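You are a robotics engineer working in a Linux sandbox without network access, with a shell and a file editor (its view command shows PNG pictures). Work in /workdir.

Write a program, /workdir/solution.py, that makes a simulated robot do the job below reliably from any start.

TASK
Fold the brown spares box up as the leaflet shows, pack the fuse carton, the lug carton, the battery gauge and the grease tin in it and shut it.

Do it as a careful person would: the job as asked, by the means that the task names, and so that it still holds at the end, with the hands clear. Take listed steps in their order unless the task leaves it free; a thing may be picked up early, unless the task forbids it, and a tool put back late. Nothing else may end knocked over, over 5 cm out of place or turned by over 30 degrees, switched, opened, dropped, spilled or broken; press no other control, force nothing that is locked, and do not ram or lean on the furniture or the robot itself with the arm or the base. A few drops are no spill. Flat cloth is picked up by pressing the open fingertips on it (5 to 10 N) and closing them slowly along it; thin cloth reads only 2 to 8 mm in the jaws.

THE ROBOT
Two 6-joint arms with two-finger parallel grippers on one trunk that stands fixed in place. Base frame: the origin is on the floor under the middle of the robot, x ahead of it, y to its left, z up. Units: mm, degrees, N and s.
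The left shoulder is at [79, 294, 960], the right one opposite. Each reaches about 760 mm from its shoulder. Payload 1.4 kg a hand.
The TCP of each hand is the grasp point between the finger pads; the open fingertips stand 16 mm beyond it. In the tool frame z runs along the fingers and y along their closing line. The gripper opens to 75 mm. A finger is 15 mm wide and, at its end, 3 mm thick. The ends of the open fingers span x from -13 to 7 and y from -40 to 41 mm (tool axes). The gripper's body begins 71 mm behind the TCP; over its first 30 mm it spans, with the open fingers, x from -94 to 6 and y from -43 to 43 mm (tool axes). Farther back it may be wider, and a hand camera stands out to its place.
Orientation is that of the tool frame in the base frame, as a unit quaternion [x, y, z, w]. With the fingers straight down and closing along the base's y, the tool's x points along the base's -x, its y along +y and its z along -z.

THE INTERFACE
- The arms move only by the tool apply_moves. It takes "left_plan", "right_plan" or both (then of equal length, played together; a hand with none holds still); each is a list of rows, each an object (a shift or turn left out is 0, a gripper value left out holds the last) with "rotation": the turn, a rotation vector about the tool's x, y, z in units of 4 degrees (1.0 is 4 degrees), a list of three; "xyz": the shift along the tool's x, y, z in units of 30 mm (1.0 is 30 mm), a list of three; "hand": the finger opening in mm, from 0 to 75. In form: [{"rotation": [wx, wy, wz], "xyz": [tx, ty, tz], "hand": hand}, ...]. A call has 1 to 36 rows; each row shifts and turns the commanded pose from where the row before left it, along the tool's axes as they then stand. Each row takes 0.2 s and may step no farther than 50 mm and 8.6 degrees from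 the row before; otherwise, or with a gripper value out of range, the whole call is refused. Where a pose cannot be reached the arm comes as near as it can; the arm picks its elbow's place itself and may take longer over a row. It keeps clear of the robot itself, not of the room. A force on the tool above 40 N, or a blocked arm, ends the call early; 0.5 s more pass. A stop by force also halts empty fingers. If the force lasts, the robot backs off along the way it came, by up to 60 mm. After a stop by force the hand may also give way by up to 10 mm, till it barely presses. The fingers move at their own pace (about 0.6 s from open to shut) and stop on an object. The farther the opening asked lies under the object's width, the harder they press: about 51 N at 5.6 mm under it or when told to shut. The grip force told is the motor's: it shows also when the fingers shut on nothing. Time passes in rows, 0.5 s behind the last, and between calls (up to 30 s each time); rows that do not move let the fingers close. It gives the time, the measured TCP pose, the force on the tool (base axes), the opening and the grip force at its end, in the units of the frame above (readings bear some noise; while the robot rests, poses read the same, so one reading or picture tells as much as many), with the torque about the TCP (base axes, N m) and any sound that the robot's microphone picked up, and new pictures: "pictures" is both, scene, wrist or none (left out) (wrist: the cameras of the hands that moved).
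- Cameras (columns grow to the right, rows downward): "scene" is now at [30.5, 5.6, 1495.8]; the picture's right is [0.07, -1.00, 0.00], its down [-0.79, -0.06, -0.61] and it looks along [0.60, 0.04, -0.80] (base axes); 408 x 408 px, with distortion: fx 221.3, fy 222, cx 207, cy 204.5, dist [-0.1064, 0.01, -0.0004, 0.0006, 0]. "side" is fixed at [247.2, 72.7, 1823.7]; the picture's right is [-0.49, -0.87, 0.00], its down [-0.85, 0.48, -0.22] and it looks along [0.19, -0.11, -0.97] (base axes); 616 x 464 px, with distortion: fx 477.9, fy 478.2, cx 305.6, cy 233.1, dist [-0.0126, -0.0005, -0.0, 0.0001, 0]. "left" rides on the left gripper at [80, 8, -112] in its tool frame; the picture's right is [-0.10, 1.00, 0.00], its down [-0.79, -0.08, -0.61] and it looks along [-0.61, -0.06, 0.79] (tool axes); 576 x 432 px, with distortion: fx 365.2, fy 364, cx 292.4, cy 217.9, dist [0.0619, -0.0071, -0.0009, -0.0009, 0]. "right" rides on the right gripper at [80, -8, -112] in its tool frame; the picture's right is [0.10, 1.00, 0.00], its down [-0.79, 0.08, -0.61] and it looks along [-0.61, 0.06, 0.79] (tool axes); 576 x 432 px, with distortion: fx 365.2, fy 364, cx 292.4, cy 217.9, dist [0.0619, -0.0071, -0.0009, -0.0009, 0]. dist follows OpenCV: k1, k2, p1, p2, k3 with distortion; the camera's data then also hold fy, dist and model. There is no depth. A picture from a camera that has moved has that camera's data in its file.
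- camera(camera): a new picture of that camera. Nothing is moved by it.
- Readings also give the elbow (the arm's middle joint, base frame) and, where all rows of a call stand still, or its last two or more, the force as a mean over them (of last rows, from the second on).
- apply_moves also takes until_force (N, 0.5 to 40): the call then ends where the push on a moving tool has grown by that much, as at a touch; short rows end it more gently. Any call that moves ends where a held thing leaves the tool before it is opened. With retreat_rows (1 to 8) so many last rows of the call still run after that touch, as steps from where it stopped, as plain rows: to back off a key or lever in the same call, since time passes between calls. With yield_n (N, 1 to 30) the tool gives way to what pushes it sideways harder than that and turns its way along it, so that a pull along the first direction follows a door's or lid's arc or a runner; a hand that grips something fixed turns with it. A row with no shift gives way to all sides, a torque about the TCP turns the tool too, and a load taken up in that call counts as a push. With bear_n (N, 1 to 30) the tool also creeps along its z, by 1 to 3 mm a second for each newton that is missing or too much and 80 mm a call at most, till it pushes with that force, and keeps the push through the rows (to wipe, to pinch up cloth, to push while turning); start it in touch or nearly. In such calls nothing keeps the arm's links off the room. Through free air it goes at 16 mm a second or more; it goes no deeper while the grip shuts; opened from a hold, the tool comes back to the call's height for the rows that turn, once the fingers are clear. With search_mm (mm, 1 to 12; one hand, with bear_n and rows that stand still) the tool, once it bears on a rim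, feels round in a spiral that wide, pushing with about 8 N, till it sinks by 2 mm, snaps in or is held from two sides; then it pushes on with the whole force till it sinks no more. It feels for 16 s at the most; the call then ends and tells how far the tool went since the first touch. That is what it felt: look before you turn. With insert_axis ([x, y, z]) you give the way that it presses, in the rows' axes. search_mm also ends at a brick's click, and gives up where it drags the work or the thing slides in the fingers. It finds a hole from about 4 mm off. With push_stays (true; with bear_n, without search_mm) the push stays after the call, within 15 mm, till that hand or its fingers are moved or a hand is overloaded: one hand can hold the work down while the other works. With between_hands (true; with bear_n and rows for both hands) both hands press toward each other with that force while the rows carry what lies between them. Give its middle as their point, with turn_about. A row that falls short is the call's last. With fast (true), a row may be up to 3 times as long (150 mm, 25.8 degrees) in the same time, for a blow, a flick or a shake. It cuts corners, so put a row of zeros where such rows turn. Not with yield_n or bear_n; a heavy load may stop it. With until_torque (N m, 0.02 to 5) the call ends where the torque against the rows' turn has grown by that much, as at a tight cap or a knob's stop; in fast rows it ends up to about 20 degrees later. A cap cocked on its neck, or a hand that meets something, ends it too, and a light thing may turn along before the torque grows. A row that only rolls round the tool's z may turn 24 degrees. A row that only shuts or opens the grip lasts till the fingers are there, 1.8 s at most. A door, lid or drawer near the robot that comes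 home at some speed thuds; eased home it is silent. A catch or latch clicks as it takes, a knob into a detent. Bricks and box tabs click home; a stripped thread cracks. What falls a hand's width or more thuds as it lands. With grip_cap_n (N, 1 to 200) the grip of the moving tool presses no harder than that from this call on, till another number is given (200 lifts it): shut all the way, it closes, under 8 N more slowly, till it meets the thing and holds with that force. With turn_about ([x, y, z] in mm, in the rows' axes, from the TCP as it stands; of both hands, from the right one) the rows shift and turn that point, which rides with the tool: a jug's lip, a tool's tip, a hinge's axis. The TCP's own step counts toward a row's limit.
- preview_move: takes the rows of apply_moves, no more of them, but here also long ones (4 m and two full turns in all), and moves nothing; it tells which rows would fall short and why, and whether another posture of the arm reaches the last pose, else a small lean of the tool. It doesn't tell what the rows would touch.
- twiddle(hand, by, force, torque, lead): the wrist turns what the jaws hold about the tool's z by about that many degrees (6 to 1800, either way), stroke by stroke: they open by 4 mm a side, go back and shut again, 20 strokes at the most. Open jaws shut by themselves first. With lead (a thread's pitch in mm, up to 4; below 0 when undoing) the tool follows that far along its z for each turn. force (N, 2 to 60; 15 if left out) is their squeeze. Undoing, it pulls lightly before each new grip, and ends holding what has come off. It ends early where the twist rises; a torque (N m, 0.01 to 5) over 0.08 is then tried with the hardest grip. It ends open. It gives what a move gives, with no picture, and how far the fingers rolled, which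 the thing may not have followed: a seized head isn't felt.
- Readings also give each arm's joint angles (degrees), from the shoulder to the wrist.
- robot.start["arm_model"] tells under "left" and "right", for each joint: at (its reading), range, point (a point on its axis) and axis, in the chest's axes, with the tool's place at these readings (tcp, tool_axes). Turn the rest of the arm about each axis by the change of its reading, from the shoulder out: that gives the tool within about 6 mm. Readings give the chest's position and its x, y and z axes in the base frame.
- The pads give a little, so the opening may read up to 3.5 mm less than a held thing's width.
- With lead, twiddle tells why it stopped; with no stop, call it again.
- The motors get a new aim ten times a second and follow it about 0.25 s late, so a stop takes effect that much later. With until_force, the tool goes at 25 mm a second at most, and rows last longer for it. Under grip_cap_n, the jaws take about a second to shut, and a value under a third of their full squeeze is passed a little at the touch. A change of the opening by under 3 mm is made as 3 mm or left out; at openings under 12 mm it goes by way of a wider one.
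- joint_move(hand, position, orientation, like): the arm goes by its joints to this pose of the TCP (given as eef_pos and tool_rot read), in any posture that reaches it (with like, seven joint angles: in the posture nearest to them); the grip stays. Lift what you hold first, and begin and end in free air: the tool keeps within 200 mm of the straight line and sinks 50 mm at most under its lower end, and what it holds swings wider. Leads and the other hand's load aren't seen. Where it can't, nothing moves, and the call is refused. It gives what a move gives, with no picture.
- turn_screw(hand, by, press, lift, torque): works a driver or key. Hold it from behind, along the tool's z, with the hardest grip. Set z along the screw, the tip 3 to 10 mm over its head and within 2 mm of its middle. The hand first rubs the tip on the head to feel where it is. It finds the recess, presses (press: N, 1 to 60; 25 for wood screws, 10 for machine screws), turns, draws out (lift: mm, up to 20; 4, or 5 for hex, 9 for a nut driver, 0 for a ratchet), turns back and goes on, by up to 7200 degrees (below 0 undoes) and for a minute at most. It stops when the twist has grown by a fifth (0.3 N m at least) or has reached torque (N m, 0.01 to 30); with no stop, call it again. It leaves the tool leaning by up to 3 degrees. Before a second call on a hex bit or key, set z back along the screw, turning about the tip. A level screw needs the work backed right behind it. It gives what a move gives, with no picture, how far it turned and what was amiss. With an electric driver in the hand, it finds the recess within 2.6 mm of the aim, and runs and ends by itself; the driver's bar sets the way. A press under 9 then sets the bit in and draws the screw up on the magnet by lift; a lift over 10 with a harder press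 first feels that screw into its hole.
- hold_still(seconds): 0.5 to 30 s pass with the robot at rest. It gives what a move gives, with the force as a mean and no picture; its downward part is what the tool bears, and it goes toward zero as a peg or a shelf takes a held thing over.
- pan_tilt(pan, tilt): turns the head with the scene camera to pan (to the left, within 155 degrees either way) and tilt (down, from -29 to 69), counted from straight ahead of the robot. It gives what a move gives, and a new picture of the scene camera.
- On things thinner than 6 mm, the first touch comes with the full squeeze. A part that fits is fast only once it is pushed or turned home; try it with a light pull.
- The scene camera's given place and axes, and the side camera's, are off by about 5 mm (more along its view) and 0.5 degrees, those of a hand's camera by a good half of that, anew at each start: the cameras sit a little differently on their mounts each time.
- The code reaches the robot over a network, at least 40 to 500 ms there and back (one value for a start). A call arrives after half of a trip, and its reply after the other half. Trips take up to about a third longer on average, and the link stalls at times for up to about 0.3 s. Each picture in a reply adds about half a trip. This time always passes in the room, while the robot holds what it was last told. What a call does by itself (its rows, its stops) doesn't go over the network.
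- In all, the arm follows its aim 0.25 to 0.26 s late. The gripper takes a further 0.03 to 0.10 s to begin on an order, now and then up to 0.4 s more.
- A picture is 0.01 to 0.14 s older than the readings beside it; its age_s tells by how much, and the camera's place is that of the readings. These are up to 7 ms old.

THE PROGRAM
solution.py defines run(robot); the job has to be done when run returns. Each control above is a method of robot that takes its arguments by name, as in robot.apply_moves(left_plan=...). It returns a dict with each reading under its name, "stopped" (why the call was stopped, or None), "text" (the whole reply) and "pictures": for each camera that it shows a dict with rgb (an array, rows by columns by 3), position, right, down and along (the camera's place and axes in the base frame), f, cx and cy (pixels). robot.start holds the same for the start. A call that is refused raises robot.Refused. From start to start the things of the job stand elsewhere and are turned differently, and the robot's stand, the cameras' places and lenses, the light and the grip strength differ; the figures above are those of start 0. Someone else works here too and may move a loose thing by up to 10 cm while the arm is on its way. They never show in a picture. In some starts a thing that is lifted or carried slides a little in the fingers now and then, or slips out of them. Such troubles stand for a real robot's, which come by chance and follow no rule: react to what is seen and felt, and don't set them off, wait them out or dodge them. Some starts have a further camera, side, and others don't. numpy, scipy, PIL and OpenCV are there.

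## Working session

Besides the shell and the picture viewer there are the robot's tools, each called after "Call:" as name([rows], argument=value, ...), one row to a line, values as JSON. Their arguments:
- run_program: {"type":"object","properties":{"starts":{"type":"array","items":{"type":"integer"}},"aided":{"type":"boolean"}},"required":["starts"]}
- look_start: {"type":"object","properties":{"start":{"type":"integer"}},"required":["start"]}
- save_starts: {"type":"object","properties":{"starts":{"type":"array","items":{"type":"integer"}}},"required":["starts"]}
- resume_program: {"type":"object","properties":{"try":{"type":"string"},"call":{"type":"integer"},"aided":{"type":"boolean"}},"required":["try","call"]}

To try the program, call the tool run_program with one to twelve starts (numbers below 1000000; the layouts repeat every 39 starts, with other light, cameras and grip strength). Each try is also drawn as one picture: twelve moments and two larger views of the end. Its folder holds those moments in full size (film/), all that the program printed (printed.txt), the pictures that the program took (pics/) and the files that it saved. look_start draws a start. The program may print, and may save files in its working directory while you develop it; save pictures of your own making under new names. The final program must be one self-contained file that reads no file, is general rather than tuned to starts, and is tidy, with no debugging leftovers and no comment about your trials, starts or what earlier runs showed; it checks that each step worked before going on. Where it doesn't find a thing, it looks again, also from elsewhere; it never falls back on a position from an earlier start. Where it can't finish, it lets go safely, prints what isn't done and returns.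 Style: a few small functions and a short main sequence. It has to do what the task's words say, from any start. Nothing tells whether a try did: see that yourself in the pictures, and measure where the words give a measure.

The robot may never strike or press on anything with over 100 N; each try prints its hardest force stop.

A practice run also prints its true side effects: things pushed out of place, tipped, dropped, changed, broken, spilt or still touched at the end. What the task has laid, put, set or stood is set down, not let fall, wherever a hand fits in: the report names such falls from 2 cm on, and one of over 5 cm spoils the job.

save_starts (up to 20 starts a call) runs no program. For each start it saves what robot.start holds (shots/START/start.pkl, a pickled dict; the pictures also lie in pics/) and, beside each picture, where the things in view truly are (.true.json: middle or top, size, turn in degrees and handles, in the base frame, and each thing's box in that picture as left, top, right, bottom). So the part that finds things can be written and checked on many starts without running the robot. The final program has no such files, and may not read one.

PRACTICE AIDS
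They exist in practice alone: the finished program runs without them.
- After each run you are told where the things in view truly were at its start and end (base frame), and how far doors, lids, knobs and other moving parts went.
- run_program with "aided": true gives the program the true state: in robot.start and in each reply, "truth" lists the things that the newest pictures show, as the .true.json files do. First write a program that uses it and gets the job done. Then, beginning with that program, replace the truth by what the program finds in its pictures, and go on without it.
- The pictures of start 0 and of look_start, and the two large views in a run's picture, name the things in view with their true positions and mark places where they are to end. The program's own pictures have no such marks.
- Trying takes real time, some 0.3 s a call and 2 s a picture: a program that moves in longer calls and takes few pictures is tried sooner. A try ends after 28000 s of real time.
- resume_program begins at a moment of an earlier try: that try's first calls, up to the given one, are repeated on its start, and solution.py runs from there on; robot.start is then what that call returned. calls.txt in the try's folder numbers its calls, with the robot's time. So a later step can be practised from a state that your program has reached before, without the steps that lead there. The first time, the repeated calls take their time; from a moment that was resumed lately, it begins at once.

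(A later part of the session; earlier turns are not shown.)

Call:
run_program(starts=[0,2,3,6,8,12,16,20], aided=true)

```text
start 0: the program ran to its end; ended at 995 s after 389 calls; force stops 2, the hardest at 40 N; side effects: none; picture: runs/070_start0/film.png
truly, at the start (base frame, mm): brown spares box middle [416.0, 65.0, 741.0], turned -169.0 degrees; fuse carton middle [366.0, 419.0, 749.0], turned 59.0 degrees; brown spares box inside top [416.0, 64.0, 743.0], turned -169.0 degrees; lug carton middle [524.0, 359.0, 750.0], turned -31.0 degrees; battery gauge middle [457.0, -380.0, 750.0], turned 108.0 degrees; grease tin middle [522.0, -293.0, 749.0], turned 139.0 degrees; brown spares box inner wall middle [385.0, 217.0, 741.0], turned to 0.0 degrees (shut 90.0, open 0.0); brown spares box wall top middle [390.0, 191.0, 741.0], turned to -0.0 degrees (shut 90.0, open 0.0); brown spares box front wall middle [396.0, 164.0, 741.0], turned to -0.0 degrees (shut 90.0, open 0.0); brown spares box right front ear middle [277.0, 142.0, 741.0], turned to -0.0 degrees (shut 90.0, open 0.0); brown spares box right side middle [297.0, 42.0, 741.0], turned to 0.0 degrees (shut 90.0, open 0.0); brown spares box left front ear middle [514.0, 189.0, 741.0], turned to -0.0 degrees (shut 90.0, open 0.0); brown spares box left side middle [534.0, 89.0, 741.0], turned to 0.0 degrees (shut 90.0, open 0.0); brown spares box back wall middle [435.0, -33.0, 741.0], turned to -0.0 degrees (shut 90.0, open 0.0); brown spares box right back ear middle [317.0, -57.0, 741.0], turned to 0.0 degrees (shut 90.0, open 0.0); brown spares box left back ear middle [553.0, -9.0, 741.0], turned to 0.0 degrees (shut 90.0, open 0.0)
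truly, at the end (base frame, mm): brown spares box middle [426.0, 109.0, 742.0], turned 164.0 degrees; fuse carton middle [366.0, 419.0, 749.0], turned 59.0 degrees; brown spares box inside top [425.0, 108.0, 743.0], turned 164.0 degrees; lug carton middle [524.0, 359.0, 750.0], turned -31.0 degrees; battery gauge middle [457.0, -380.0, 750.0], turned 108.0 degrees; grease tin middle [522.0, -293.0, 749.0], turned 139.0 degrees; brown spares box right front ear middle [382.0, 200.0, 765.0], turned to 86.0 degrees (shut 90.0, open 0.0); brown spares box inner wall middle [467.0, 259.0, 742.0], turned to 0.3 degrees (shut 90.0, open 0.0); brown spares box wall top middle [460.0, 233.0, 742.0], turned to 1.0 degrees (shut 90.0, open 0.0); brown spares box lid flap middle [348.0, -167.0, 742.0], turned to 0.2 degrees (shut 90.0, open 0.0); brown spares box front wall middle [453.0, 206.0, 742.0], turned to 0.2 degrees (shut 90.0, open 0.0); brown spares box right side middle [333.0, 135.0, 766.0], turned to 91.9 degrees (shut 90.0, open 0.0); brown spares box left front ear middle [511.0, 164.0, 766.0], turned to 84.9 degrees (shut 90.0, open 0.0); brown spares box left lid wing middle [478.0, -112.0, 742.0], turned to 0.3 degrees (shut 90.0, open 0.0); brown spares box lid middle [373.0, -80.0, 741.0], turned to 0.1 degrees (shut 90.0, open 0.0); brown spares box right back ear middle [339.0, 55.0, 765.0], turned to 85.2 degrees (shut 90.0, open 0.0)
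truly, parts that move: brown spares box inner wall turns from 90 (shut) to 0 (open) degrees: 0 at the start, 0 to 0.4 on the way, 0.3 at the end; brown spares box wall top turns from 90 (shut) to 0 (open) degrees: -0 at the start, -0.1 to 1.4 on the way, 1 at the end; brown spares box front wall turns from 90 (shut) to 0 (open) degrees: -0 at the start, -0.1 to 0.9 on the way, 0.2 at the end; brown spares box right front ear turns from 90 (shut) to 0 (open) degrees: -0 at the start, -50.7 to 154.1 on the way, 86 at the end; brown spares box right side turns from 90 (shut) to 0 (open) degrees: 0 at the start, 0 to 153.8 on the way, 91.9 at the end; brown spares box left front ear turns from 90 (shut) to 0 (open) degrees: -0 at the start, -54.7 to 153.4 on the way, 84.9 at the end; brown spares box left side turns from 90 (shut) to 0 (open) degrees: 0 at the start, 0 to 155 on the way, 89.7 at the end; brown spares box back wall turns from 90 (shut) to 0 (open) degrees: -0 at the start, -3.9 to 1.5 on the way, -0.2 at the end

start 2: the program ran to its end; ended at 956 s after 304 calls; force stops 0; side effects: none; picture: runs/070_start2/film.png
truly, at the start (base frame, mm): brown spares box middle [439.0, 100.0, 741.0], turned -156.0 degrees; fuse carton middle [561.0, 364.0, 749.0], turned -77.0 degrees; brown spares box inside top [439.0, 98.0, 743.0], turned -156.0 degrees; lug carton middle [405.0, 357.0, 750.0], turned -117.0 degrees; battery gauge middle [330.0, -270.0, 750.0], turned 120.0 degrees; grease tin middle [483.0, -333.0, 749.0], turned 4.0 degrees; brown spares box inner wall middle [376.0, 242.0, 741.0], turned to 0.0 degrees (shut 90.0, open 0.0); brown spares box wall top middle [387.0, 217.0, 741.0], turned to -0.0 degrees (shut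 90.0, open 0.0); brown spares box front wall middle [398.0, 192.0, 741.0], turned to -0.0 degrees (shut 90.0, open 0.0); brown spares box right front ear middle [287.0, 145.0, 741.0], turned to -0.0 degrees (shut 90.0, open 0.0); brown spares box right back ear middle [369.0, -40.0, 741.0], turned to 0.0 degrees (shut 90.0, open 0.0); brown spares box right side middle [328.0, 51.0, 741.0], turned to 0.0 degrees (shut 90.0, open 0.0); brown spares box right lid wing middle [419.0, -127.0, 741.0], turned to 0.0 degrees (shut 90.0, open 0.0); brown spares box left front ear middle [508.0, 242.0, 741.0], turned to -0.0 degrees (shut 90.0, open 0.0); brown spares box left side middle [549.0, 149.0, 741.0], turned to 0.0 degrees (shut 90.0, open 0.0); brown spares box back wall middle [480.0, 8.0, 741.0], turned to -0.0 degrees (shut 90.0, open 0.0)
truly, at the end (base frame, mm): brown spares box middle [456.0, 56.0, 742.0], turned 160.0 degrees; fuse carton middle [561.0, 364.0, 749.0], turned -77.0 degrees; brown spares box inside top [456.0, 54.0, 743.0], turned 160.0 degrees; lug carton middle [405.0, 357.0, 750.0], turned -117.0 degrees; battery gauge middle [390.0, -478.0, 750.0], turned 180.0 degrees; grease tin middle [483.0, -333.0, 749.0], turned 4.0 degrees; brown spares box lid flap middle [356.0, -213.0, 742.0], turned to 0.1 degrees (shut 90.0, open 0.0); brown spares box right front ear middle [421.0, 151.0, 765.0], turned to 84.2 degrees (shut 90.0, open 0.0); brown spares box inner wall middle [511.0, 201.0, 742.0], turned to -0.0 degrees (shut 90.0, open 0.0); brown spares box lid middle [388.0, -128.0, 741.0], turned to 0.3 degrees (shut 90.0, open 0.0); brown spares box left lid wing middle [490.0, -169.0, 742.0], turned to 0.5 degrees (shut 90.0, open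 0.0); brown spares box wall top middle [501.0, 176.0, 742.0], turned to 0.3 degrees (shut 90.0, open 0.0); brown spares box right side middle [367.0, 89.0, 766.0], turned to 91.9 degrees (shut 90.0, open 0.0); brown spares box front wall middle [492.0, 150.0, 742.0], turned to 0.3 degrees (shut 90.0, open 0.0); brown spares box right lid wing middle [283.0, -92.0, 742.0], turned to 0.2 degrees (shut 90.0, open 0.0); brown spares box left front ear middle [546.0, 103.0, 766.0], turned to 84.7 degrees (shut 90.0, open 0.0)
truly, parts that move: brown spares box inner wall turns from 90 (shut) to 0 (open) degrees: 0 at the start, 0 to 0 on the way, -0 at the end; brown spares box wall top turns from 90 (shut) to 0 (open) degrees: -0 at the start, -0.1 to 0.3 on the way, 0.3 at the end; brown spares box front wall turns from 90 (shut) to 0 (open) degrees: -0 at the start, -0.1 to 0.7 on the way, 0.3 at the end; brown spares box right front ear turns from 90 (shut) to 0 (open) degrees: -0 at the start, -51.3 to 154.4 on the way, 84.2 at the end; brown spares box right back ear turns from 90 (shut) to 0 (open) degrees: 0 at the start, -51.7 to 154.3 on the way, 85 at the end; brown spares box right side turns from 90 (shut) to 0 (open) degrees: 0 at the start, 0 to 154 on the way, 91.9 at the end; brown spares box right lid wing turns from 90 (shut) to 0 (open) degrees: 0 at the start, 0 to 0.2 on the way, 0.2 at the end; brown spares box left front ear turns from 90 (shut) to 0 (open) degrees: -0 at the start, -57.1 to 154 on the way, 84.7 at the end

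start 3: the program ran to its end; ended at 989 s after 378 calls; force stops 1, the hardest at 42 N; side effects: none; picture: runs/070_start3/film.png
truly, at the start (base frame, mm): brown spares box middle [395.0, 60.0, 741.0], turned 11.0 degrees; fuse carton middle [478.0, 471.0, 749.0], turned -136.0 degrees; brown spares box inside top [394.0, 62.0, 743.0], turned 11.0 degrees; lug carton middle [299.0, 533.0, 750.0], turned -26.0 degrees; battery gauge middle [371.0, -257.0, 750.0], turned 48.0 degrees; grease tin middle [263.0, -168.0, 749.0], turned -119.0 degrees; brown spares box left front ear middle [297.0, -64.0, 741.0], turned to -0.0 degrees (shut 90.0, open 0.0); brown spares box left side middle [276.0, 37.0, 741.0], turned to 0.0 degrees (shut 90.0, open 0.0); brown spares box lid middle [356.0, 253.0, 741.0], turned to 0.0 degrees (shut 90.0, open 0.0); brown spares box left lid wing middle [247.0, 234.0, 741.0], turned to 0.0 degrees (shut 90.0, open 0.0); brown spares box lid flap middle [338.0, 342.0, 741.0], turned to 0.0 degrees (shut 90.0, open 0.0); brown spares box back wall middle [375.0, 159.0, 741.0], turned to -0.0 degrees (shut 90.0, open 0.0); brown spares box left back ear middle [257.0, 135.0, 741.0], turned to 0.0 degrees (shut 90.0, open 0.0); brown spares box front wall middle [415.0, -38.0, 741.0], turned to -0.0 degrees (shut 90.0, open 0.0); brown spares box wall top middle [420.0, -65.0, 741.0], turned to -0.0 degrees (shut 90.0, open 0.0); brown spares box right lid wing middle [464.0, 278.0, 741.0], turned to 0.0 degrees (shut 90.0, open 0.0)
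truly, at the end (base frame, mm): brown spares box middle [388.0, 113.0, 741.0], turned 170.0 degrees; fuse carton middle [478.0, 471.0, 749.0], turned -136.0 degrees; brown spares box inside top [387.0, 112.0, 743.0], turned 170.0 degrees; lug carton middle [299.0, 533.0, 750.0], turned -26.0 degrees; battery gauge middle [420.0, -454.0, 750.0], turned 0.0 degrees; grease tin middle [542.0, -452.0, 749.0], turned -119.0 degrees; brown spares box inner wall middle [407.0, 218.0, 801.0], turned to 16.4 degrees (shut 90.0, open 0.0); brown spares box wall top middle [408.0, 225.0, 775.0], turned to 53.2 degrees (shut 90.0, open 0.0); brown spares box right front ear middle [335.0, 196.0, 765.0], turned to 92.2 degrees (shut 90.0, open 0.0); brown spares box front wall middle [405.0, 207.0, 757.0], turned to 39.0 degrees (shut 90.0, open 0.0); brown spares box right side middle [293.0, 131.0, 766.0], turned to 91.4 degrees (shut 90.0, open 0.0); brown spares box lid flap middle [336.0, -169.0, 742.0], turned to 0.1 degrees (shut 90.0, open 0.0); brown spares box left front ear middle [517.0, 189.0, 765.0], turned to -32.3 degrees (shut 90.0, open 0.0); leaflet middle [675.0, 434.0, 873.0], turned -116.0 degrees; brown spares box left side middle [484.0, 96.0, 766.0], turned to 87.5 degrees (shut 90.0, open 0.0); brown spares box right back ear middle [306.0, 52.0, 765.0], turned to 85.1 degrees (shut 90.0, open 0.0)
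truly, parts that move: brown spares box left front ear turns from 90 (shut) to 0 (open) degrees: -0 at the start, -58.2 to 0.2 on the way, -32.3 at the end; brown spares box left side turns from 90 (shut) to 0 (open) degrees: 0 at the start, 0 to 156.1 on the way, 87.5 at the end; brown spares box lid turns from 90 (shut) to 0 (open) degrees: 0 at the start, -0.3 to 1.6 on the way, -0 at the end; brown spares box left lid wing turns from 90 (shut) to 0 (open) degrees: 0 at the start, 0 to 0.4 on the way, 0.3 at the end; brown spares box lid flap turns from 90 (shut) to 0 (open) degrees: 0 at the start, 0 to 0.2 on the way, 0.1 at the end; brown spares box back wall turns from 90 (shut) to 0 (open) degrees: -0 at the start, -2.1 to 0.8 on the way, 0 at the end; brown spares box left back ear turns from 90 (shut) to 0 (open) degrees: 0 at the start, -58.6 to 154 on the way, 85 at the end; brown spares box front wall turns from 90 (shut) to 0 (open) degrees: -0 at the start, -0.3 to 69.7 on the way, 39 at the end

start 6: the program ran to its end; ended at 850 s after 308 calls; force stops 0; side effects: none; picture: runs/070_start6/film.png
truly, at the start (base frame, mm): brown spares box middle [370.0, 4.0, 741.0], turned -14.0 degrees; fuse carton middle [219.0, 288.0, 749.0], turned 50.0 degrees; brown spares box inside top [370.0, 6.0, 743.0], turned -14.0 degrees; lug carton middle [345.0, 387.0, 750.0], turned 42.0 degrees; battery gauge middle [235.0, -315.0, 750.0], turned 54.0 degrees; grease tin middle [404.0, -262.0, 749.0], turned 175.0 degrees; brown spares box left back ear middle [277.0, 131.0, 741.0], turned to 0.0 degrees (shut 90.0, open 0.0); brown spares box back wall middle [394.0, 102.0, 741.0], turned to -0.0 degrees (shut 90.0, open 0.0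); brown spares box left side middle [253.0, 33.0, 741.0], turned to 0.0 degrees (shut 90.0, open 0.0); brown spares box left lid wing middle [311.0, 224.0, 741.0], turned to 0.0 degrees (shut 90.0, open 0.0); brown spares box lid middle [418.0, 195.0, 741.0], turned to 0.0 degrees (shut 90.0, open 0.0); brown spares box left front ear middle [228.0, -66.0, 741.0], turned to -0.0 degrees (shut 90.0, open 0.0); brown spares box wall top middle [339.0, -120.0, 741.0], turned to -0.0 degrees (shut 90.0, open 0.0); brown spares box front wall middle [345.0, -94.0, 741.0], turned to -0.0 degrees (shut 90.0, open 0.0); brown spares box inner wall middle [332.0, -146.0, 741.0], turned to 0.0 degrees (shut 90.0, open 0.0); brown spares box lid flap middle [440.0, 283.0, 741.0], turned to 0.0 degrees (shut 90.0, open 0.0)
truly, at the end (base frame, mm): brown spares box middle [346.0, -68.0, 742.0], turned -11.0 degrees; fuse carton middle [219.0, 288.0, 749.0], turned 50.0 degrees; brown spares box inside top [347.0, -66.0, 743.0], turned -11.0 degrees; lug carton middle [345.0, 387.0, 750.0], turned 42.0 degrees; battery gauge middle [235.0, -315.0, 750.0], turned 54.0 degrees; grease tin middle [424.0, -452.0, 749.0], turned 176.0 degrees; brown spares box inner wall middle [316.0, -220.0, 742.0], turned to 0.1 degrees (shut 90.0, open 0.0); brown spares box lid flap middle [404.0, 214.0, 742.0], turned to 0.2 degrees (shut 90.0, open 0.0); brown spares box wall top middle [321.0, -194.0, 742.0], turned to 0.9 degrees (shut 90.0, open 0.0); brown spares box right front ear middle [397.0, -156.0, 765.0], turned to 83.7 degrees (shut 90.0, open 0.0); brown spares box front wall middle [326.0, -167.0, 742.0], turned to -0.0 degrees (shut 90.0, open 0.0); brown spares box left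 front ear middle [265.0, -129.0, 765.0], turned to 84.9 degrees (shut 90.0, open 0.0); brown spares box left lid wing middle [278.0, 149.0, 742.0], turned to 0.3 degrees (shut 90.0, open 0.0); brown spares box lid middle [385.0, 124.0, 741.0], turned to -0.0 degrees (shut 90.0, open 0.0); brown spares box right side middle [440.0, -87.0, 766.0], turned to 91.9 degrees (shut 90.0, open 0.0); brown spares box right lid wing middle [494.0, 105.0, 742.0], turned to 0.4 degrees (shut 90.0, open 0.0)
truly, parts that move: brown spares box left back ear turns from 90 (shut) to 0 (open) degrees: 0 at the start, -52.4 to 155.6 on the way, 86.1 at the end; brown spares box back wall turns from 90 (shut) to 0 (open) degrees: -0 at the start, -2.6 to 2 on the way, 0 at the end; brown spares box left side turns from 90 (shut) to 0 (open) degrees: 0 at the start, 0 to 154.2 on the way, 90.2 at the end; brown spares box left lid wing turns from 90 (shut) to 0 (open) degrees: 0 at the start, 0 to 0.4 on the way, 0.3 at the end; brown spares box lid turns from 90 (shut) to 0 (open) degrees: 0 at the start, -0.2 to 2.2 on the way, -0 at the end; brown spares box left front ear turns from 90 (shut) to 0 (open) degrees: -0 at the start, -51.9 to 154.4 on the way, 84.9 at the end; brown spares box wall top turns from 90 (shut) to 0 (open) degrees: -0 at the start, -0 to 1.1 on the way, 0.9 at the end; brown spares box front wall turns from 90 (shut) to 0 (open) degrees: -0 at the start, -0.1 to 0.7 on the way, -0 at the end

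start 8: the program ran to its end; ended at 303 s after 124 calls; force stops 0; side effects: none; picture: runs/070_start8/film.png
truly, at the start (base frame, mm): brown spares box middle [422.0, 78.0, 741.0], turned -37.0 degrees; fuse carton middle [303.0, 544.0, 749.0], turned 173.0 degrees; brown spares box inside top [423.0, 79.0, 743.0], turned -37.0 degrees; lug carton middle [391.0, 525.0, 750.0], turned 90.0 degrees; battery gauge middle [343.0, -198.0, 750.0], turned -2.0 degrees; grease tin middle [547.0, -223.0, 749.0], turned -158.0 degrees; brown spares box left back ear middle [385.0, 230.0, 741.0], turned to 0.0 degrees (shut 90.0, open 0.0); brown spares box left side middle [325.0, 150.0, 741.0], turned to 0.0 degrees (shut 90.0, open 0.0); brown spares box left lid wing middle [452.0, 304.0, 741.0], turned to 0.0 degrees (shut 90.0, open 0.0); brown spares box left front ear middle [264.0, 67.0, 741.0], turned to -0.0 degrees (shut 90.0, open 0.0); brown spares box back wall middle [482.0, 159.0, 741.0], turned to -0.0 degrees (shut 90.0, open 0.0); brown spares box lid middle [539.0, 235.0, 741.0], turned to 0.0 degrees (shut 90.0, open 0.0); brown spares box front wall middle [362.0, -3.0, 741.0], turned to -0.0 degrees (shut 90.0, open 0.0); brown spares box wall top middle [345.0, -25.0, 741.0], turned to -0.0 degrees (shut 90.0, open 0.0); brown spares box lid flap middle [593.0, 309.0, 741.0], turned to 0.0 degrees (shut 90.0, open 0.0); brown spares box inner wall middle [329.0, -47.0, 741.0], turned to 0.0 degrees (shut 90.0, open 0.0)
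truly, at the end (base frame, mm): brown spares box middle [389.0, 143.0, 741.0], turned -38.0 degrees; fuse carton middle [303.0, 544.0, 749.0], turned 173.0 degrees; brown spares box inside top [390.0, 145.0, 743.0], turned -38.0 degrees; lug carton middle [391.0, 525.0, 750.0], turned 90.0 degrees; battery gauge middle [343.0, -198.0, 750.0], turned -2.0 degrees; grease tin middle [547.0, -223.0, 749.0], turned -158.0 degrees; brown spares box left side middle [294.0, 217.0, 742.0], turned to 0.2 degrees (shut 90.0, open 0.0); brown spares box left back ear middle [355.0, 296.0, 742.0], turned to 0.2 degrees (shut 90.0, open 0.0); brown spares box left front ear middle [231.0, 136.0, 742.0], turned to 0.0 degrees (shut 90.0, open 0.0); brown spares box back wall middle [451.0, 223.0, 742.0], turned to 0.1 degrees (shut 90.0, open 0.0); brown spares box front wall middle [328.0, 63.0, 742.0], turned to 0.0 degrees (shut 90.0, open 0.0); brown spares box left lid wing middle [424.0, 368.0, 742.0], turned to 0.0 degrees (shut 90.0, open 0.0); brown spares box wall top middle [311.0, 42.0, 742.0], turned to 0.0 degrees (shut 90.0, open 0.0); brown spares box lid middle [509.0, 299.0, 742.0], turned to -0.1 degrees (shut 90.0, open 0.0); brown spares box inner wall middle [295.0, 21.0, 742.0], turned to 0.0 degrees (shut 90.0, open 0.0); brown spares box right side middle [475.0, 77.0, 762.0], turned to 59.4 degrees (shut 90.0, open 0.0)
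truly, parts that move: brown spares box left back ear turns from 90 (shut) to 0 (open) degrees: 0 at the start, 0 to 0.2 on the way, 0.2 at the end; brown spares box left side turns from 90 (shut) to 0 (open) degrees: 0 at the start, 0 to 0.2 on the way, 0.2 at the end; brown spares box left lid wing turns from 90 (shut) to 0 (open) degrees: 0 at the start, 0 to 0 on the way, 0 at the end; brown spares box left front ear turns from 90 (shut) to 0 (open) degrees: -0 at the start, -0 to -0 on the way, 0 at the end; brown spares box back wall turns from 90 (shut) to 0 (open) degrees: -0 at the start, -0 to 0.2 on the way, 0.1 at the end; brown spares box lid turns from 90 (shut) to 0 (open) degrees: 0 at the start, -0.1 to 0 on the way, -0.1 at the end; brown spares box front wall turns from 90 (shut) to 0 (open) degrees: -0 at the start, -0 to 0.3 on the way, 0 at the end; brown spares box wall top turns from 90 (shut) to 0 (open) degrees: -0 at the start, -0 to -0 on the way, 0 at the end

start 12: the program ran to its end; ended at 1792 s after 779 calls; force stops 0; side effects: none; picture: runs/070_start12/film.png
truly, at the start (base frame, mm): brown spares box middle [452.0, -10.0, 741.0], turned 160.0 degrees; fuse carton middle [320.0, 346.0, 749.0], turned -150.0 degrees; brown spares box inside top [451.0, -12.0, 743.0], turned 160.0 degrees; lug carton middle [531.0, 390.0, 750.0], turned 166.0 degrees; battery gauge middle [582.0, -325.0, 750.0], turned -118.0 degrees; grease tin middle [401.0, -422.0, 749.0], turned 86.0 degrees; brown spares box right front ear middle [373.0, 126.0, 741.0], turned to -0.0 degrees (shut 90.0, open 0.0); brown spares box right side middle [338.0, 30.0, 741.0], turned to 0.0 degrees (shut 90.0, open 0.0); brown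 spares box front wall middle [486.0, 85.0, 741.0], turned to -0.0 degrees (shut 90.0, open 0.0); brown spares box wall top middle [495.0, 110.0, 741.0], turned to -0.0 degrees (shut 90.0, open 0.0); brown spares box inner wall middle [504.0, 136.0, 741.0], turned to 0.0 degrees (shut 90.0, open 0.0); brown spares box right back ear middle [305.0, -64.0, 741.0], turned to 0.0 degrees (shut 90.0, open 0.0); brown spares box lid flap middle [355.0, -281.0, 741.0], turned to 0.0 degrees (shut 90.0, open 0.0); brown spares box back wall middle [418.0, -105.0, 741.0], turned to -0.0 degrees (shut 90.0, open 0.0); brown spares box right lid wing middle [281.0, -161.0, 741.0], turned to 0.0 degrees (shut 90.0, open 0.0); brown spares box left front ear middle [600.0, 46.0, 741.0], turned to -0.0 degrees (shut 90.0, open 0.0)
truly, at the end (base frame, mm): brown spares box middle [407.0, 21.0, 741.0], turned 176.0 degrees; fuse carton middle [453.0, 39.0, 752.0], turned 86.0 degrees; brown spares box inside top [407.0, 19.0, 743.0], turned 176.0 degrees; lug carton middle [364.0, 48.0, 753.0], turned 86.0 degrees; battery gauge middle [447.0, -23.0, 753.0], turned -4.0 degrees; grease tin middle [359.0, -9.0, 752.0], turned 140.0 degrees; brown spares box wall top middle [413.0, 94.0, 790.0], turned to 81.1 degrees (shut 90.0, open 0.0); brown spares box lid middle [401.0, -64.0, 848.0], turned to 55.1 degrees (shut 90.0, open 0.0); brown spares box lid flap middle [404.0, -29.0, 930.0], turned to 26.8 degrees (shut 90.0, open 0.0); brown spares box front wall middle [413.0, 97.0, 766.0], turned to 89.5 degrees (shut 90.0, open 0.0); brown spares box inner wall middle [412.0, 90.0, 767.0], turned to 97.9 degrees (shut 90.0, open 0.0); brown spares box right lid wing middle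 [312.0, -39.0, 845.0], turned to 93.5 degrees (shut 90.0, open 0.0); brown spares box left lid wing middle [494.0, -52.0, 845.0], turned to 90.5 degrees (shut 90.0, open 0.0); brown spares box back wall middle [401.0, -70.0, 761.0], turned to 52.2 degrees (shut 90.0, open 0.0); brown spares box right back ear middle [333.0, -48.0, 765.0], turned to 88.8 degrees (shut 90.0, open 0.0); brown spares box right side middle [311.0, 28.0, 766.0], turned to 90.7 degrees (shut 90.0, open 0.0)
truly, parts that move: brown spares box right front ear turns from 90 (shut) to 0 (open) degrees: -0 at the start, -52.7 to 155 on the way, 89.6 at the end; brown spares box right side turns from 90 (shut) to 0 (open) degrees: 0 at the start, 0 to 154.4 on the way, 90.7 at the end; brown spares box front wall turns from 90 (shut) to 0 (open) degrees: -0 at the start, -0.8 to 90.6 on the way, 89.5 at the end; brown spares box wall top turns from 90 (shut) to 0 (open) degrees: -0 at the start, -0 to 98.3 on the way, 81.1 at the end; brown spares box inner wall turns from 90 (shut) to 0 (open) degrees: 0 at the start, 0 to 111.4 on the way, 97.9 at the end; brown spares box right back ear turns from 90 (shut) to 0 (open) degrees: 0 at the start, -53.1 to 152.8 on the way, 88.8 at the end; brown spares box lid flap turns from 90 (shut) to 0 (open) degrees: 0 at the start, 0 to 87.1 on the way, 26.8 at the end; brown spares box back wall turns from 90 (shut) to 0 (open) degrees: -0 at the start, -2.5 to 90.5 on the way, 52.2 at the end

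start 16: the program ran to its end; ended at 889 s after 327 calls; force stops 0; side effects: none; picture: runs/070_start16/film.png
truly, at the start (base frame, mm): brown spares box middle [501.0, 18.0, 741.0], turned -5.0 degrees; fuse carton middle [321.0, 224.0, 749.0], turned -119.0 degrees; brown spares box inside top [501.0, 20.0, 743.0], turned -5.0 degrees; lug carton middle [390.0, 381.0, 750.0], turned 123.0 degrees; battery gauge middle [484.0, -320.0, 750.0], turned -131.0 degrees; grease tin middle [372.0, -406.0, 749.0], turned -21.0 degrees; brown spares box left back ear middle [389.0, 128.0, 741.0], turned to 0.0 degrees (shut 90.0, open 0.0); brown spares box left front ear middle [372.0, -74.0, 741.0], turned to -0.0 degrees (shut 90.0, open 0.0); brown spares box left side middle [381.0, 28.0, 741.0], turned to 0.0 degrees (shut 90.0, open 0.0); brown spares box left lid wing middle [407.0, 226.0, 741.0], turned to 0.0 degrees (shut 90.0, open 0.0); brown spares box inner wall middle [488.0, -136.0, 741.0], turned to 0.0 degrees (shut 90.0, open 0.0); brown spares box wall top middle [490.0, -109.0, 741.0], turned to -0.0 degrees (shut 90.0, open 0.0); brown spares box front wall middle [493.0, -82.0, 741.0], turned to -0.0 degrees (shut 90.0, open 0.0); brown spares box back wall middle [509.0, 119.0, 741.0], turned to -0.0 degrees (shut 90.0, open 0.0); brown spares box lid middle [517.0, 214.0, 741.0], turned to 0.0 degrees (shut 90.0, open 0.0); brown spares box lid flap middle [524.0, 305.0, 741.0], turned to 0.0 degrees (shut 90.0, open 0.0)
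truly, at the end (base frame, mm): brown spares box middle [442.0, 90.0, 742.0], turned 164.0 degrees; fuse carton middle [342.0, 568.0, 749.0], turned 180.0 degrees; brown spares box inside top [442.0, 89.0, 743.0], turned 164.0 degrees; lug carton middle [390.0, 381.0, 750.0], turned 123.0 degrees; battery gauge middle [484.0, -320.0, 750.0], turned -131.0 degrees; grease tin middle [372.0, -406.0, 749.0], turned -21.0 degrees; brown spares box right front ear middle [398.0, 182.0, 766.0], turned to 85.5 degrees (shut 90.0, open 0.0); brown spares box inner wall middle [485.0, 239.0, 742.0], turned to 0.7 degrees (shut 90.0, open 0.0); brown spares box lid flap middle [362.0, -185.0, 742.0], turned to 0.7 degrees (shut 90.0, open 0.0); brown spares box wall top middle [478.0, 214.0, 742.0], turned to 0.9 degrees (shut 90.0, open 0.0); brown spares box right side middle [349.0, 118.0, 766.0], turned to 88.5 degrees (shut 90.0, open 0.0); brown spares box front wall middle [470.0, 187.0, 742.0], turned to 0.0 degrees (shut 90.0, open 0.0); brown spares box left front ear middle [530.0, 146.0, 766.0], turned to 80.9 degrees (shut 90.0, open 0.0); brown spares box lid middle [387.0, -98.0, 741.0], turned to 0.1 degrees (shut 90.0, open 0.0); brown spares box left lid wing middle [492.0, -132.0, 742.0], turned to 0.8 degrees (shut 90.0, open 0.0); brown spares box right back ear middle [354.0, 37.0, 766.0], turned to 84.7 degrees (shut 90.0, open 0.0)
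truly, parts that move: brown spares box left back ear turns from 90 (shut) to 0 (open) degrees: 0 at the start, -61.6 to 153.3 on the way, 84.8 at the end; brown spares box left front ear turns from 90 (shut) to 0 (open) degrees: -0 at the start, -61.1 to 147.2 on the way, 80.9 at the end; brown spares box left side turns from 90 (shut) to 0 (open) degrees: 0 at the start, 0 to 157 on the way, 88.2 at the end; brown spares box left lid wing turns from 90 (shut) to 0 (open) degrees: 0 at the start, 0 to 1.1 on the way, 0.8 at the end; brown spares box inner wall turns from 90 (shut) to 0 (open) degrees: 0 at the start, 0 to 0.9 on the way, 0.7 at the end; brown spares box wall top turns from 90 (shut) to 0 (open) degrees: -0 at the start, -0.1 to 1.4 on the way, 0.9 at the end; brown spares box front wall turns from 90 (shut) to 0 (open) degrees: -0 at the start, -1.3 to 0.8 on the way, 0 at the end; brown spares box back wall turns from 90 (shut) to 0 (open) degrees: -0 at the start, -3.5 to 1.3 on the way, -0.1 at the end

start 20: the program ran to its end; ended at 188 s after 64 calls; force stops 0; side effects: none; picture: runs/070_start20/film.png
truly, at the start (base frame, mm): brown spares box middle [528.0, 100.0, 741.0], turned 157.0 degrees; fuse carton middle [377.0, 299.0, 749.0], turned -170.0 degrees; brown spares box inside top [527.0, 99.0, 743.0], turned 157.0 degrees; lug carton middle [718.0, 323.0, 750.0], turned 84.0 degrees; battery gauge middle [680.0, -226.0, 750.0], turned 56.0 degrees; grease tin middle [560.0, -322.0, 749.0], turned 140.0 degrees; brown spares box right side middle [416.0, 147.0, 741.0], turned to 0.0 degrees (shut 90.0, open 0.0); brown spares box right back ear middle [378.0, 54.0, 741.0], turned to 0.0 degrees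 (shut 90.0, open 0.0); brown spares box right front ear middle [456.0, 241.0, 741.0], turned to -0.0 degrees (shut 90.0, open 0.0); brown spares box right lid wing middle [349.0, -41.0, 741.0], turned to 0.0 degrees (shut 90.0, open 0.0); brown spares box back wall middle [489.0, 8.0, 741.0], turned to -0.0 degrees (shut 90.0, open 0.0); brown spares box lid middle [452.0, -81.0, 741.0], turned to 0.0 degrees (shut 90.0, open 0.0); brown spares box front wall middle [566.0, 194.0, 741.0], turned to -0.0 degrees (shut 90.0, open 0.0); brown spares box wall top middle [577.0, 219.0, 741.0], turned to -0.0 degrees (shut 90.0, open 0.0); brown spares box inner wall middle [587.0, 244.0, 741.0], turned to 0.0 degrees (shut 90.0, open 0.0); brown spares box lid flap middle [417.0, -165.0, 741.0], turned to 0.0 degrees (shut 90.0, open 0.0)
truly, at the end (base frame, mm): brown spares box middle [528.0, 100.0, 741.0], turned 157.0 degrees; fuse carton middle [377.0, 299.0, 749.0], turned -170.0 degrees; brown spares box inside top [527.0, 99.0, 743.0], turned 157.0 degrees; lug carton middle [718.0, 323.0, 750.0], turned 84.0 degrees; battery gauge middle [680.0, -226.0, 750.0], turned 56.0 degrees; grease tin middle [560.0, -322.0, 749.0], turned 140.0 degrees; brown spares box right front ear middle [456.0, 241.0, 741.0], turned to -0.0 degrees (shut 90.0, open 0.0); brown spares box lid flap middle [417.0, -165.0, 741.0], turned to 0.0 degrees (shut 90.0, open 0.0); brown spares box right side middle [416.0, 147.0, 741.0], turned to 0.0 degrees (shut 90.0, open 0.0); brown spares box inner wall middle [587.0, 244.0, 741.0], turned to 0.0 degrees (shut 90.0, open 0.0); brown spares box wall top middle [577.0, 219.0, 741.0], turned to -0.0 degrees (shut 90.0, open 0.0); brown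 spares box front wall middle [566.0, 194.0, 741.0], turned to -0.0 degrees (shut 90.0, open 0.0); brown spares box lid middle [452.0, -81.0, 741.0], turned to 0.0 degrees (shut 90.0, open 0.0); brown spares box right back ear middle [378.0, 54.0, 741.0], turned to 0.0 degrees (shut 90.0, open 0.0); brown spares box left lid wing middle [553.0, -126.0, 741.0], turned to 0.0 degrees (shut 90.0, open 0.0)
truly, parts that move: brown spares box right side turns from 90 (shut) to 0 (open) degrees: 0 at the start, 0 to 0 on the way, 0 at the end; brown spares box right back ear turns from 90 (shut) to 0 (open) degrees: 0 at the start, 0 to 0 on the way, 0 at the end; brown spares box right front ear turns from 90 (shut) to 0 (open) degrees: -0 at the start, -0 to -0 on the way, -0 at the end; brown spares box right lid wing turns from 90 (shut) to 0 (open) degrees: 0 at the start, 0 to 0 on the way, 0 at the end; brown spares box back wall turns from 90 (shut) to 0 (open) degrees: -0 at the start, -0 to -0 on the way, -0 at the end; brown spares box lid turns from 90 (shut) to 0 (open) degrees: 0 at the start, 0 to 0 on the way, 0 at the end; brown spares box front wall turns from 90 (shut) to 0 (open) degrees: -0 at the start, -0 to -0 on the way, -0 at the end; brown spares box wall top turns from 90 (shut) to 0 (open) degrees: -0 at the start, -0 to -0 on the way, -0 at the end
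```

```bash
cd /workdir; for s in 0 2 3 6; do echo "== $s"; dev/q 070 $s 200; done
```

```text
== 0
 cal l 0.85 cal r 0.75 frame [-7 -2.9 0.1] edge 278.0 [416,65,-169]
65 t165 TOW l [417 17 743.] [-68 46 0.] L-1,2 [361,105,-168]
75 t190 P left side l [0 1] L-2,1 w37>10 d-5>-5 [356,102,-168]
89 t216 P left side l [-24 1] L-1,0 w44>43 d-2>-4 [360,104,-169 ls=17]
103 t242 P left side l [0 1] L-1,0 w43>33 d-0>-3 [ls=35]
117 t267 P left side l [24 1] L-1,-1 w21>2 d1>0 [356,103,-169 ls=62]
131 t292 F left side l [-118 0 0 -1] L-2,-1 [357,104,-167 lfe=-30 ls=91] {lbe=-29}
146 t347 SLIDE l -1 [ 360 72 -123.] L-2,-1 [369,72,-122 lbe=-30 ls=88]
158 t377 P right side l [-24 -1] L1,4 w40>6 d-5>-5 [373,78,-122]
172 t405 P right side l [-24 -1] L1,3 !!179 row 4 (left hand): 40 N AGAIN 
185 t429 P right side l [-24 -1] L0,3 w42>12 d-4>-5 [379,86,-121]
199 t457 P right side l [ 0 -1] L1,3 w44>39 d-4>-5 [377,83,-121] {rs=15}
213 t484 P right side l [-24 -1] L0,3 w44>34 d-3>-5 [rs=17] {rs=32}
227 t512 P right side l [ 0 -1] L0,2 w26>2 d-3>-4 [rs=36] {rs=55}
241 t538 F right side l [118 30 -15 1] L0,1 [377,80,-122 rbe=-28 rs=57] {rfe=-29 rs=91}
256 t595 F right back ear r [122 112 -90 1] [ -60 -100 3.] L-1,3 L0,1 [rfe=-28 rs=89] {rbe=84}
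278 t669 SLIDE l -1 [ 340 40 -182.] L-1,-1 [348,39,178 rbe=85 rs=92] {ls=91}
290 t699 F left front ear l [-123 -105 -65 -1] [ -0 170 3.] L0,-1 L-2,0 !!302 row 11 (right hand): 40 N AGAIN 
311 t751 F left front ear l [-123 -108 -75 -1] [ -0 170 3.] L0,0 L-2,1 [lfe=85 ls=88] {e-0,4,-0}
332 t813 F left back ear r [-123 108 75 1] [ -0 -100 3.] L-4,2 L-2,0 [] {lbe=83 ls=94}
354 t886 SLIDE r -1 [ 420 107 -196.] L0,0 [425,109,165 lbe=85 ls=92]
 raise Trouble('the arms cannot reach for ' + str(pending[0]))
<run_path>.Trouble: the arms cannot reach for P top
== 2
 cal l 0.50 cal r 0.55 frame [-6 -1.7 -0.2] edge 266.0 [439,100,-156]
63 t178 P right side l [24 -1] L1,0 w44>42 d-2>-0 [rs=17]
77 t215 P right side l [ 0 -1] L1,1 w44>36 d-1>4 [441,97,-154 rs=36]
91 t249 P left side l [-24 1] L-5,5 w42>10 d-5>1 [448,90,-155]
105 t284 F right side l [118 0 -30 1] L1,-1 [450,75,-157 rfe=-28 rbe=-28 rs=91]
120 t345 SLIDE l 1 [ 388 57 -142.] L1,0 [393,59,-142]
132 t384 P left side l [0 1] L0,-1 w43>42 d-1>0 [389,51,-141 rs=89 ls=18]
146 t415 P left side l [24 1] L-1,-1 w43>33 d0>-0 [ls=39]
160 t447 F left side l [-118 0 15 -1] L1,-3 [397,50,-141 lfe=-32 ls=91] {lbe=-29}
175 t507 F right back ear r [122 112 -90 1] [ -60 -100 3.] L0,0 L-1,0 [rbe=85 lbe=-32]
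197 t589 ASIDE battery gauge [ 384 -480 0.] look_at [-0 1 1.] 0.80 [rs=91]
213 t639 SLIDE l -1 [ 348 71 -171.] L0,-1 [350,74,-170 ls=88]
225 t669 F left front ear l [-123 -105 -65 -1] [ 60 170 3.] L0,-1 L0,1 [lfe=85 ls=90]
247 t747 F left back ear r [-123 108 75 1] [ -60 -100 3.] L0,1 L-1,0 [] {lbe=86}
269 t828 SLIDE r -1 [ 448 59 -200.] L0,0 [457,56,159 lbe=84]
 raise Trouble('the arms cannot reach for ' + str(pending[0]))
<run_path>.Trouble: the arms cannot reach for P top
== 3
 cal l 0.60 cal r 0.77 frame [1.3 6.8 0.3] edge 202.0 [395,60,11]
66 t161 TOW l [388 112 743.] [-33 39 0.] L0,1 [364,95,10]
76 t185 P right side l [0 1] L1,1 w48>43 d0>-2 [rs=17]
90 t212 P right side l [-24 1] L1,0 w44>37 d-1>-3 [rs=36]
104 t238 P left side l [ 0 -1] L0,-1 w48>43 d2>0 [360,92,9 ls=17]
118 t267 P left side l [-24 -1] L1,0 w44>35 d1>-1 [ls=36]
132 t296 F right side l [118 0 0 -1] L1,2 [370,89,10 rbe=-33 rs=93] {rfe=-31}
147 t351 ASIDE battery gauge [ 416 -448 0.] look_at [ 2 -7 -2.] 0.81 [rfe=-33]
163 t396 ASIDE grease tin [ 544 -448 0.] look_at [3 3 0.] 0.89 []
180 t439 SLIDE l 1 [ 524 -172 100.] L1,0 [520,-179,99]
192 t471 F left side r [-118 0 -15 1] L-2,2? [535,-192,96 lfe=-32 lbe=-32 rs=88 ls=92] {e-2,4,-0 lfe=100}
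208 t526 SLIDE r -1 [404 -4 171.] L-2,4? [403,-3,170 rfe=-26] {e1,5,-0 rfe=-34 lfe=100}
221 t561 F right back ear l [ 123 116 -105 1] [-60 240 3.] L0,4 L0,2 [ls=89] {e1,4,-1 lfe=100 rbe=87}
243 t634 F left back ear r [-123 108 75 1] [ 60 -100 3.] L-1,2 L0,2 [wt=2 rbe=85 rs=91] {e0,4,-0 lfe=100 lbe=87}
265 t705 SLIDE l 1 [404 130 170.] L0,2 [396,119,169 lbe=85 rs=89 ls=91] {lfe=100}
277 t737 F right front ear l [ 123 -108 75 -1] [-60 170 3.] L0,3 L-2,1 [rfe=85] {lfe=100}
299 t812 P top l [-24 1] L-3,1 w59>35 d5>2 [wt=12] {lfe=100}
313 t836 P top l [-24 1] L-2,1 w58>46 d6>2 [wt=20] {lfe=100}
327 t859 rolling the front wall over l [ 0 1 15] [ 0 62 3.] L0,1 L-1,0 [iw=16 wt=51 fw=39 rfe=92 rs=92 ls=88] {iw=60 wt=17 rfe=99 lfe=100}
359 t945 rolling the front wall over l [25 1 0] [25 62 3.] L0,1 L-1,2 !!367 row 20 (left hand): 42 N AGAIN 
AssertionError
== 6
 cal l 0.53 cal r 0.55 frame [-7.2 3.3 0.2] edge 194.0 [370,4,-14]
67 t161 P left side r [-24 1] L0,1 w47>43 d-1>-1 [366,5,-15] {ls=20}
81 t193 P left side r [0 1] L0,2 w44>36 d-1>2 [370,10,-16 ls=17] {ls=38}
95 t223 F left side r [-118 30 30 -1] L0,-1 [367,18,-14 lbe=-28 ls=36] {lfe=-27 ls=92}
110 t280 ASIDE grease tin [ 416 -448 0.] look_at [-1 -0 0.] 0.85 [lfe=-28 ls=91]
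126 t325 SLIDE r -1 [360 -43 -14.] L1,1 [370,-48,-14]
138 t351 P right side r [24 -1] L1,-1 w43>42 d-3>-2 [377,-49,-13 ls=88] {rs=14}
152 t377 P right side r [24 -1] L1,-2 w44>36 d-1>-2 [rs=17] {rs=28}
166 t404 P right side r [24 -1] L-1,-1 w23>2 d-1>-3 [381,-51,-13 rs=60]
180 t429 F right side r [118 0 -15 1] L1,-3 [388,-51,-13 rfe=-32 rs=91] {rbe=-31}
195 t484 F right front ear r [ 123 -108 75 1] [-60 170 3.] L1,-1 L2,-2 [rfe=84 rbe=-32]
217 t557 SLIDE r -1 [ 420 -128 17.] L1,0 [425,-132,17]
229 t592 F left front ear r [-123 -108 -75 1] [ 60 170 3.] L-1,-1 L0,-1 [lfe=85]
251 t667 F left back ear r [-123 116 105 -1] [ 60 240 3.] L0,-1 L1,0 [433,-132,19 lbe=86 ls=90]
273 t739 SLIDE l 1 [340 -64 -11.] L0,-1? [346,-69,-11 rs=89]
 raise Trouble('the arms cannot reach for ' + str(pending[0]))
<run_path>.Trouble: the arms cannot reach for P top
```

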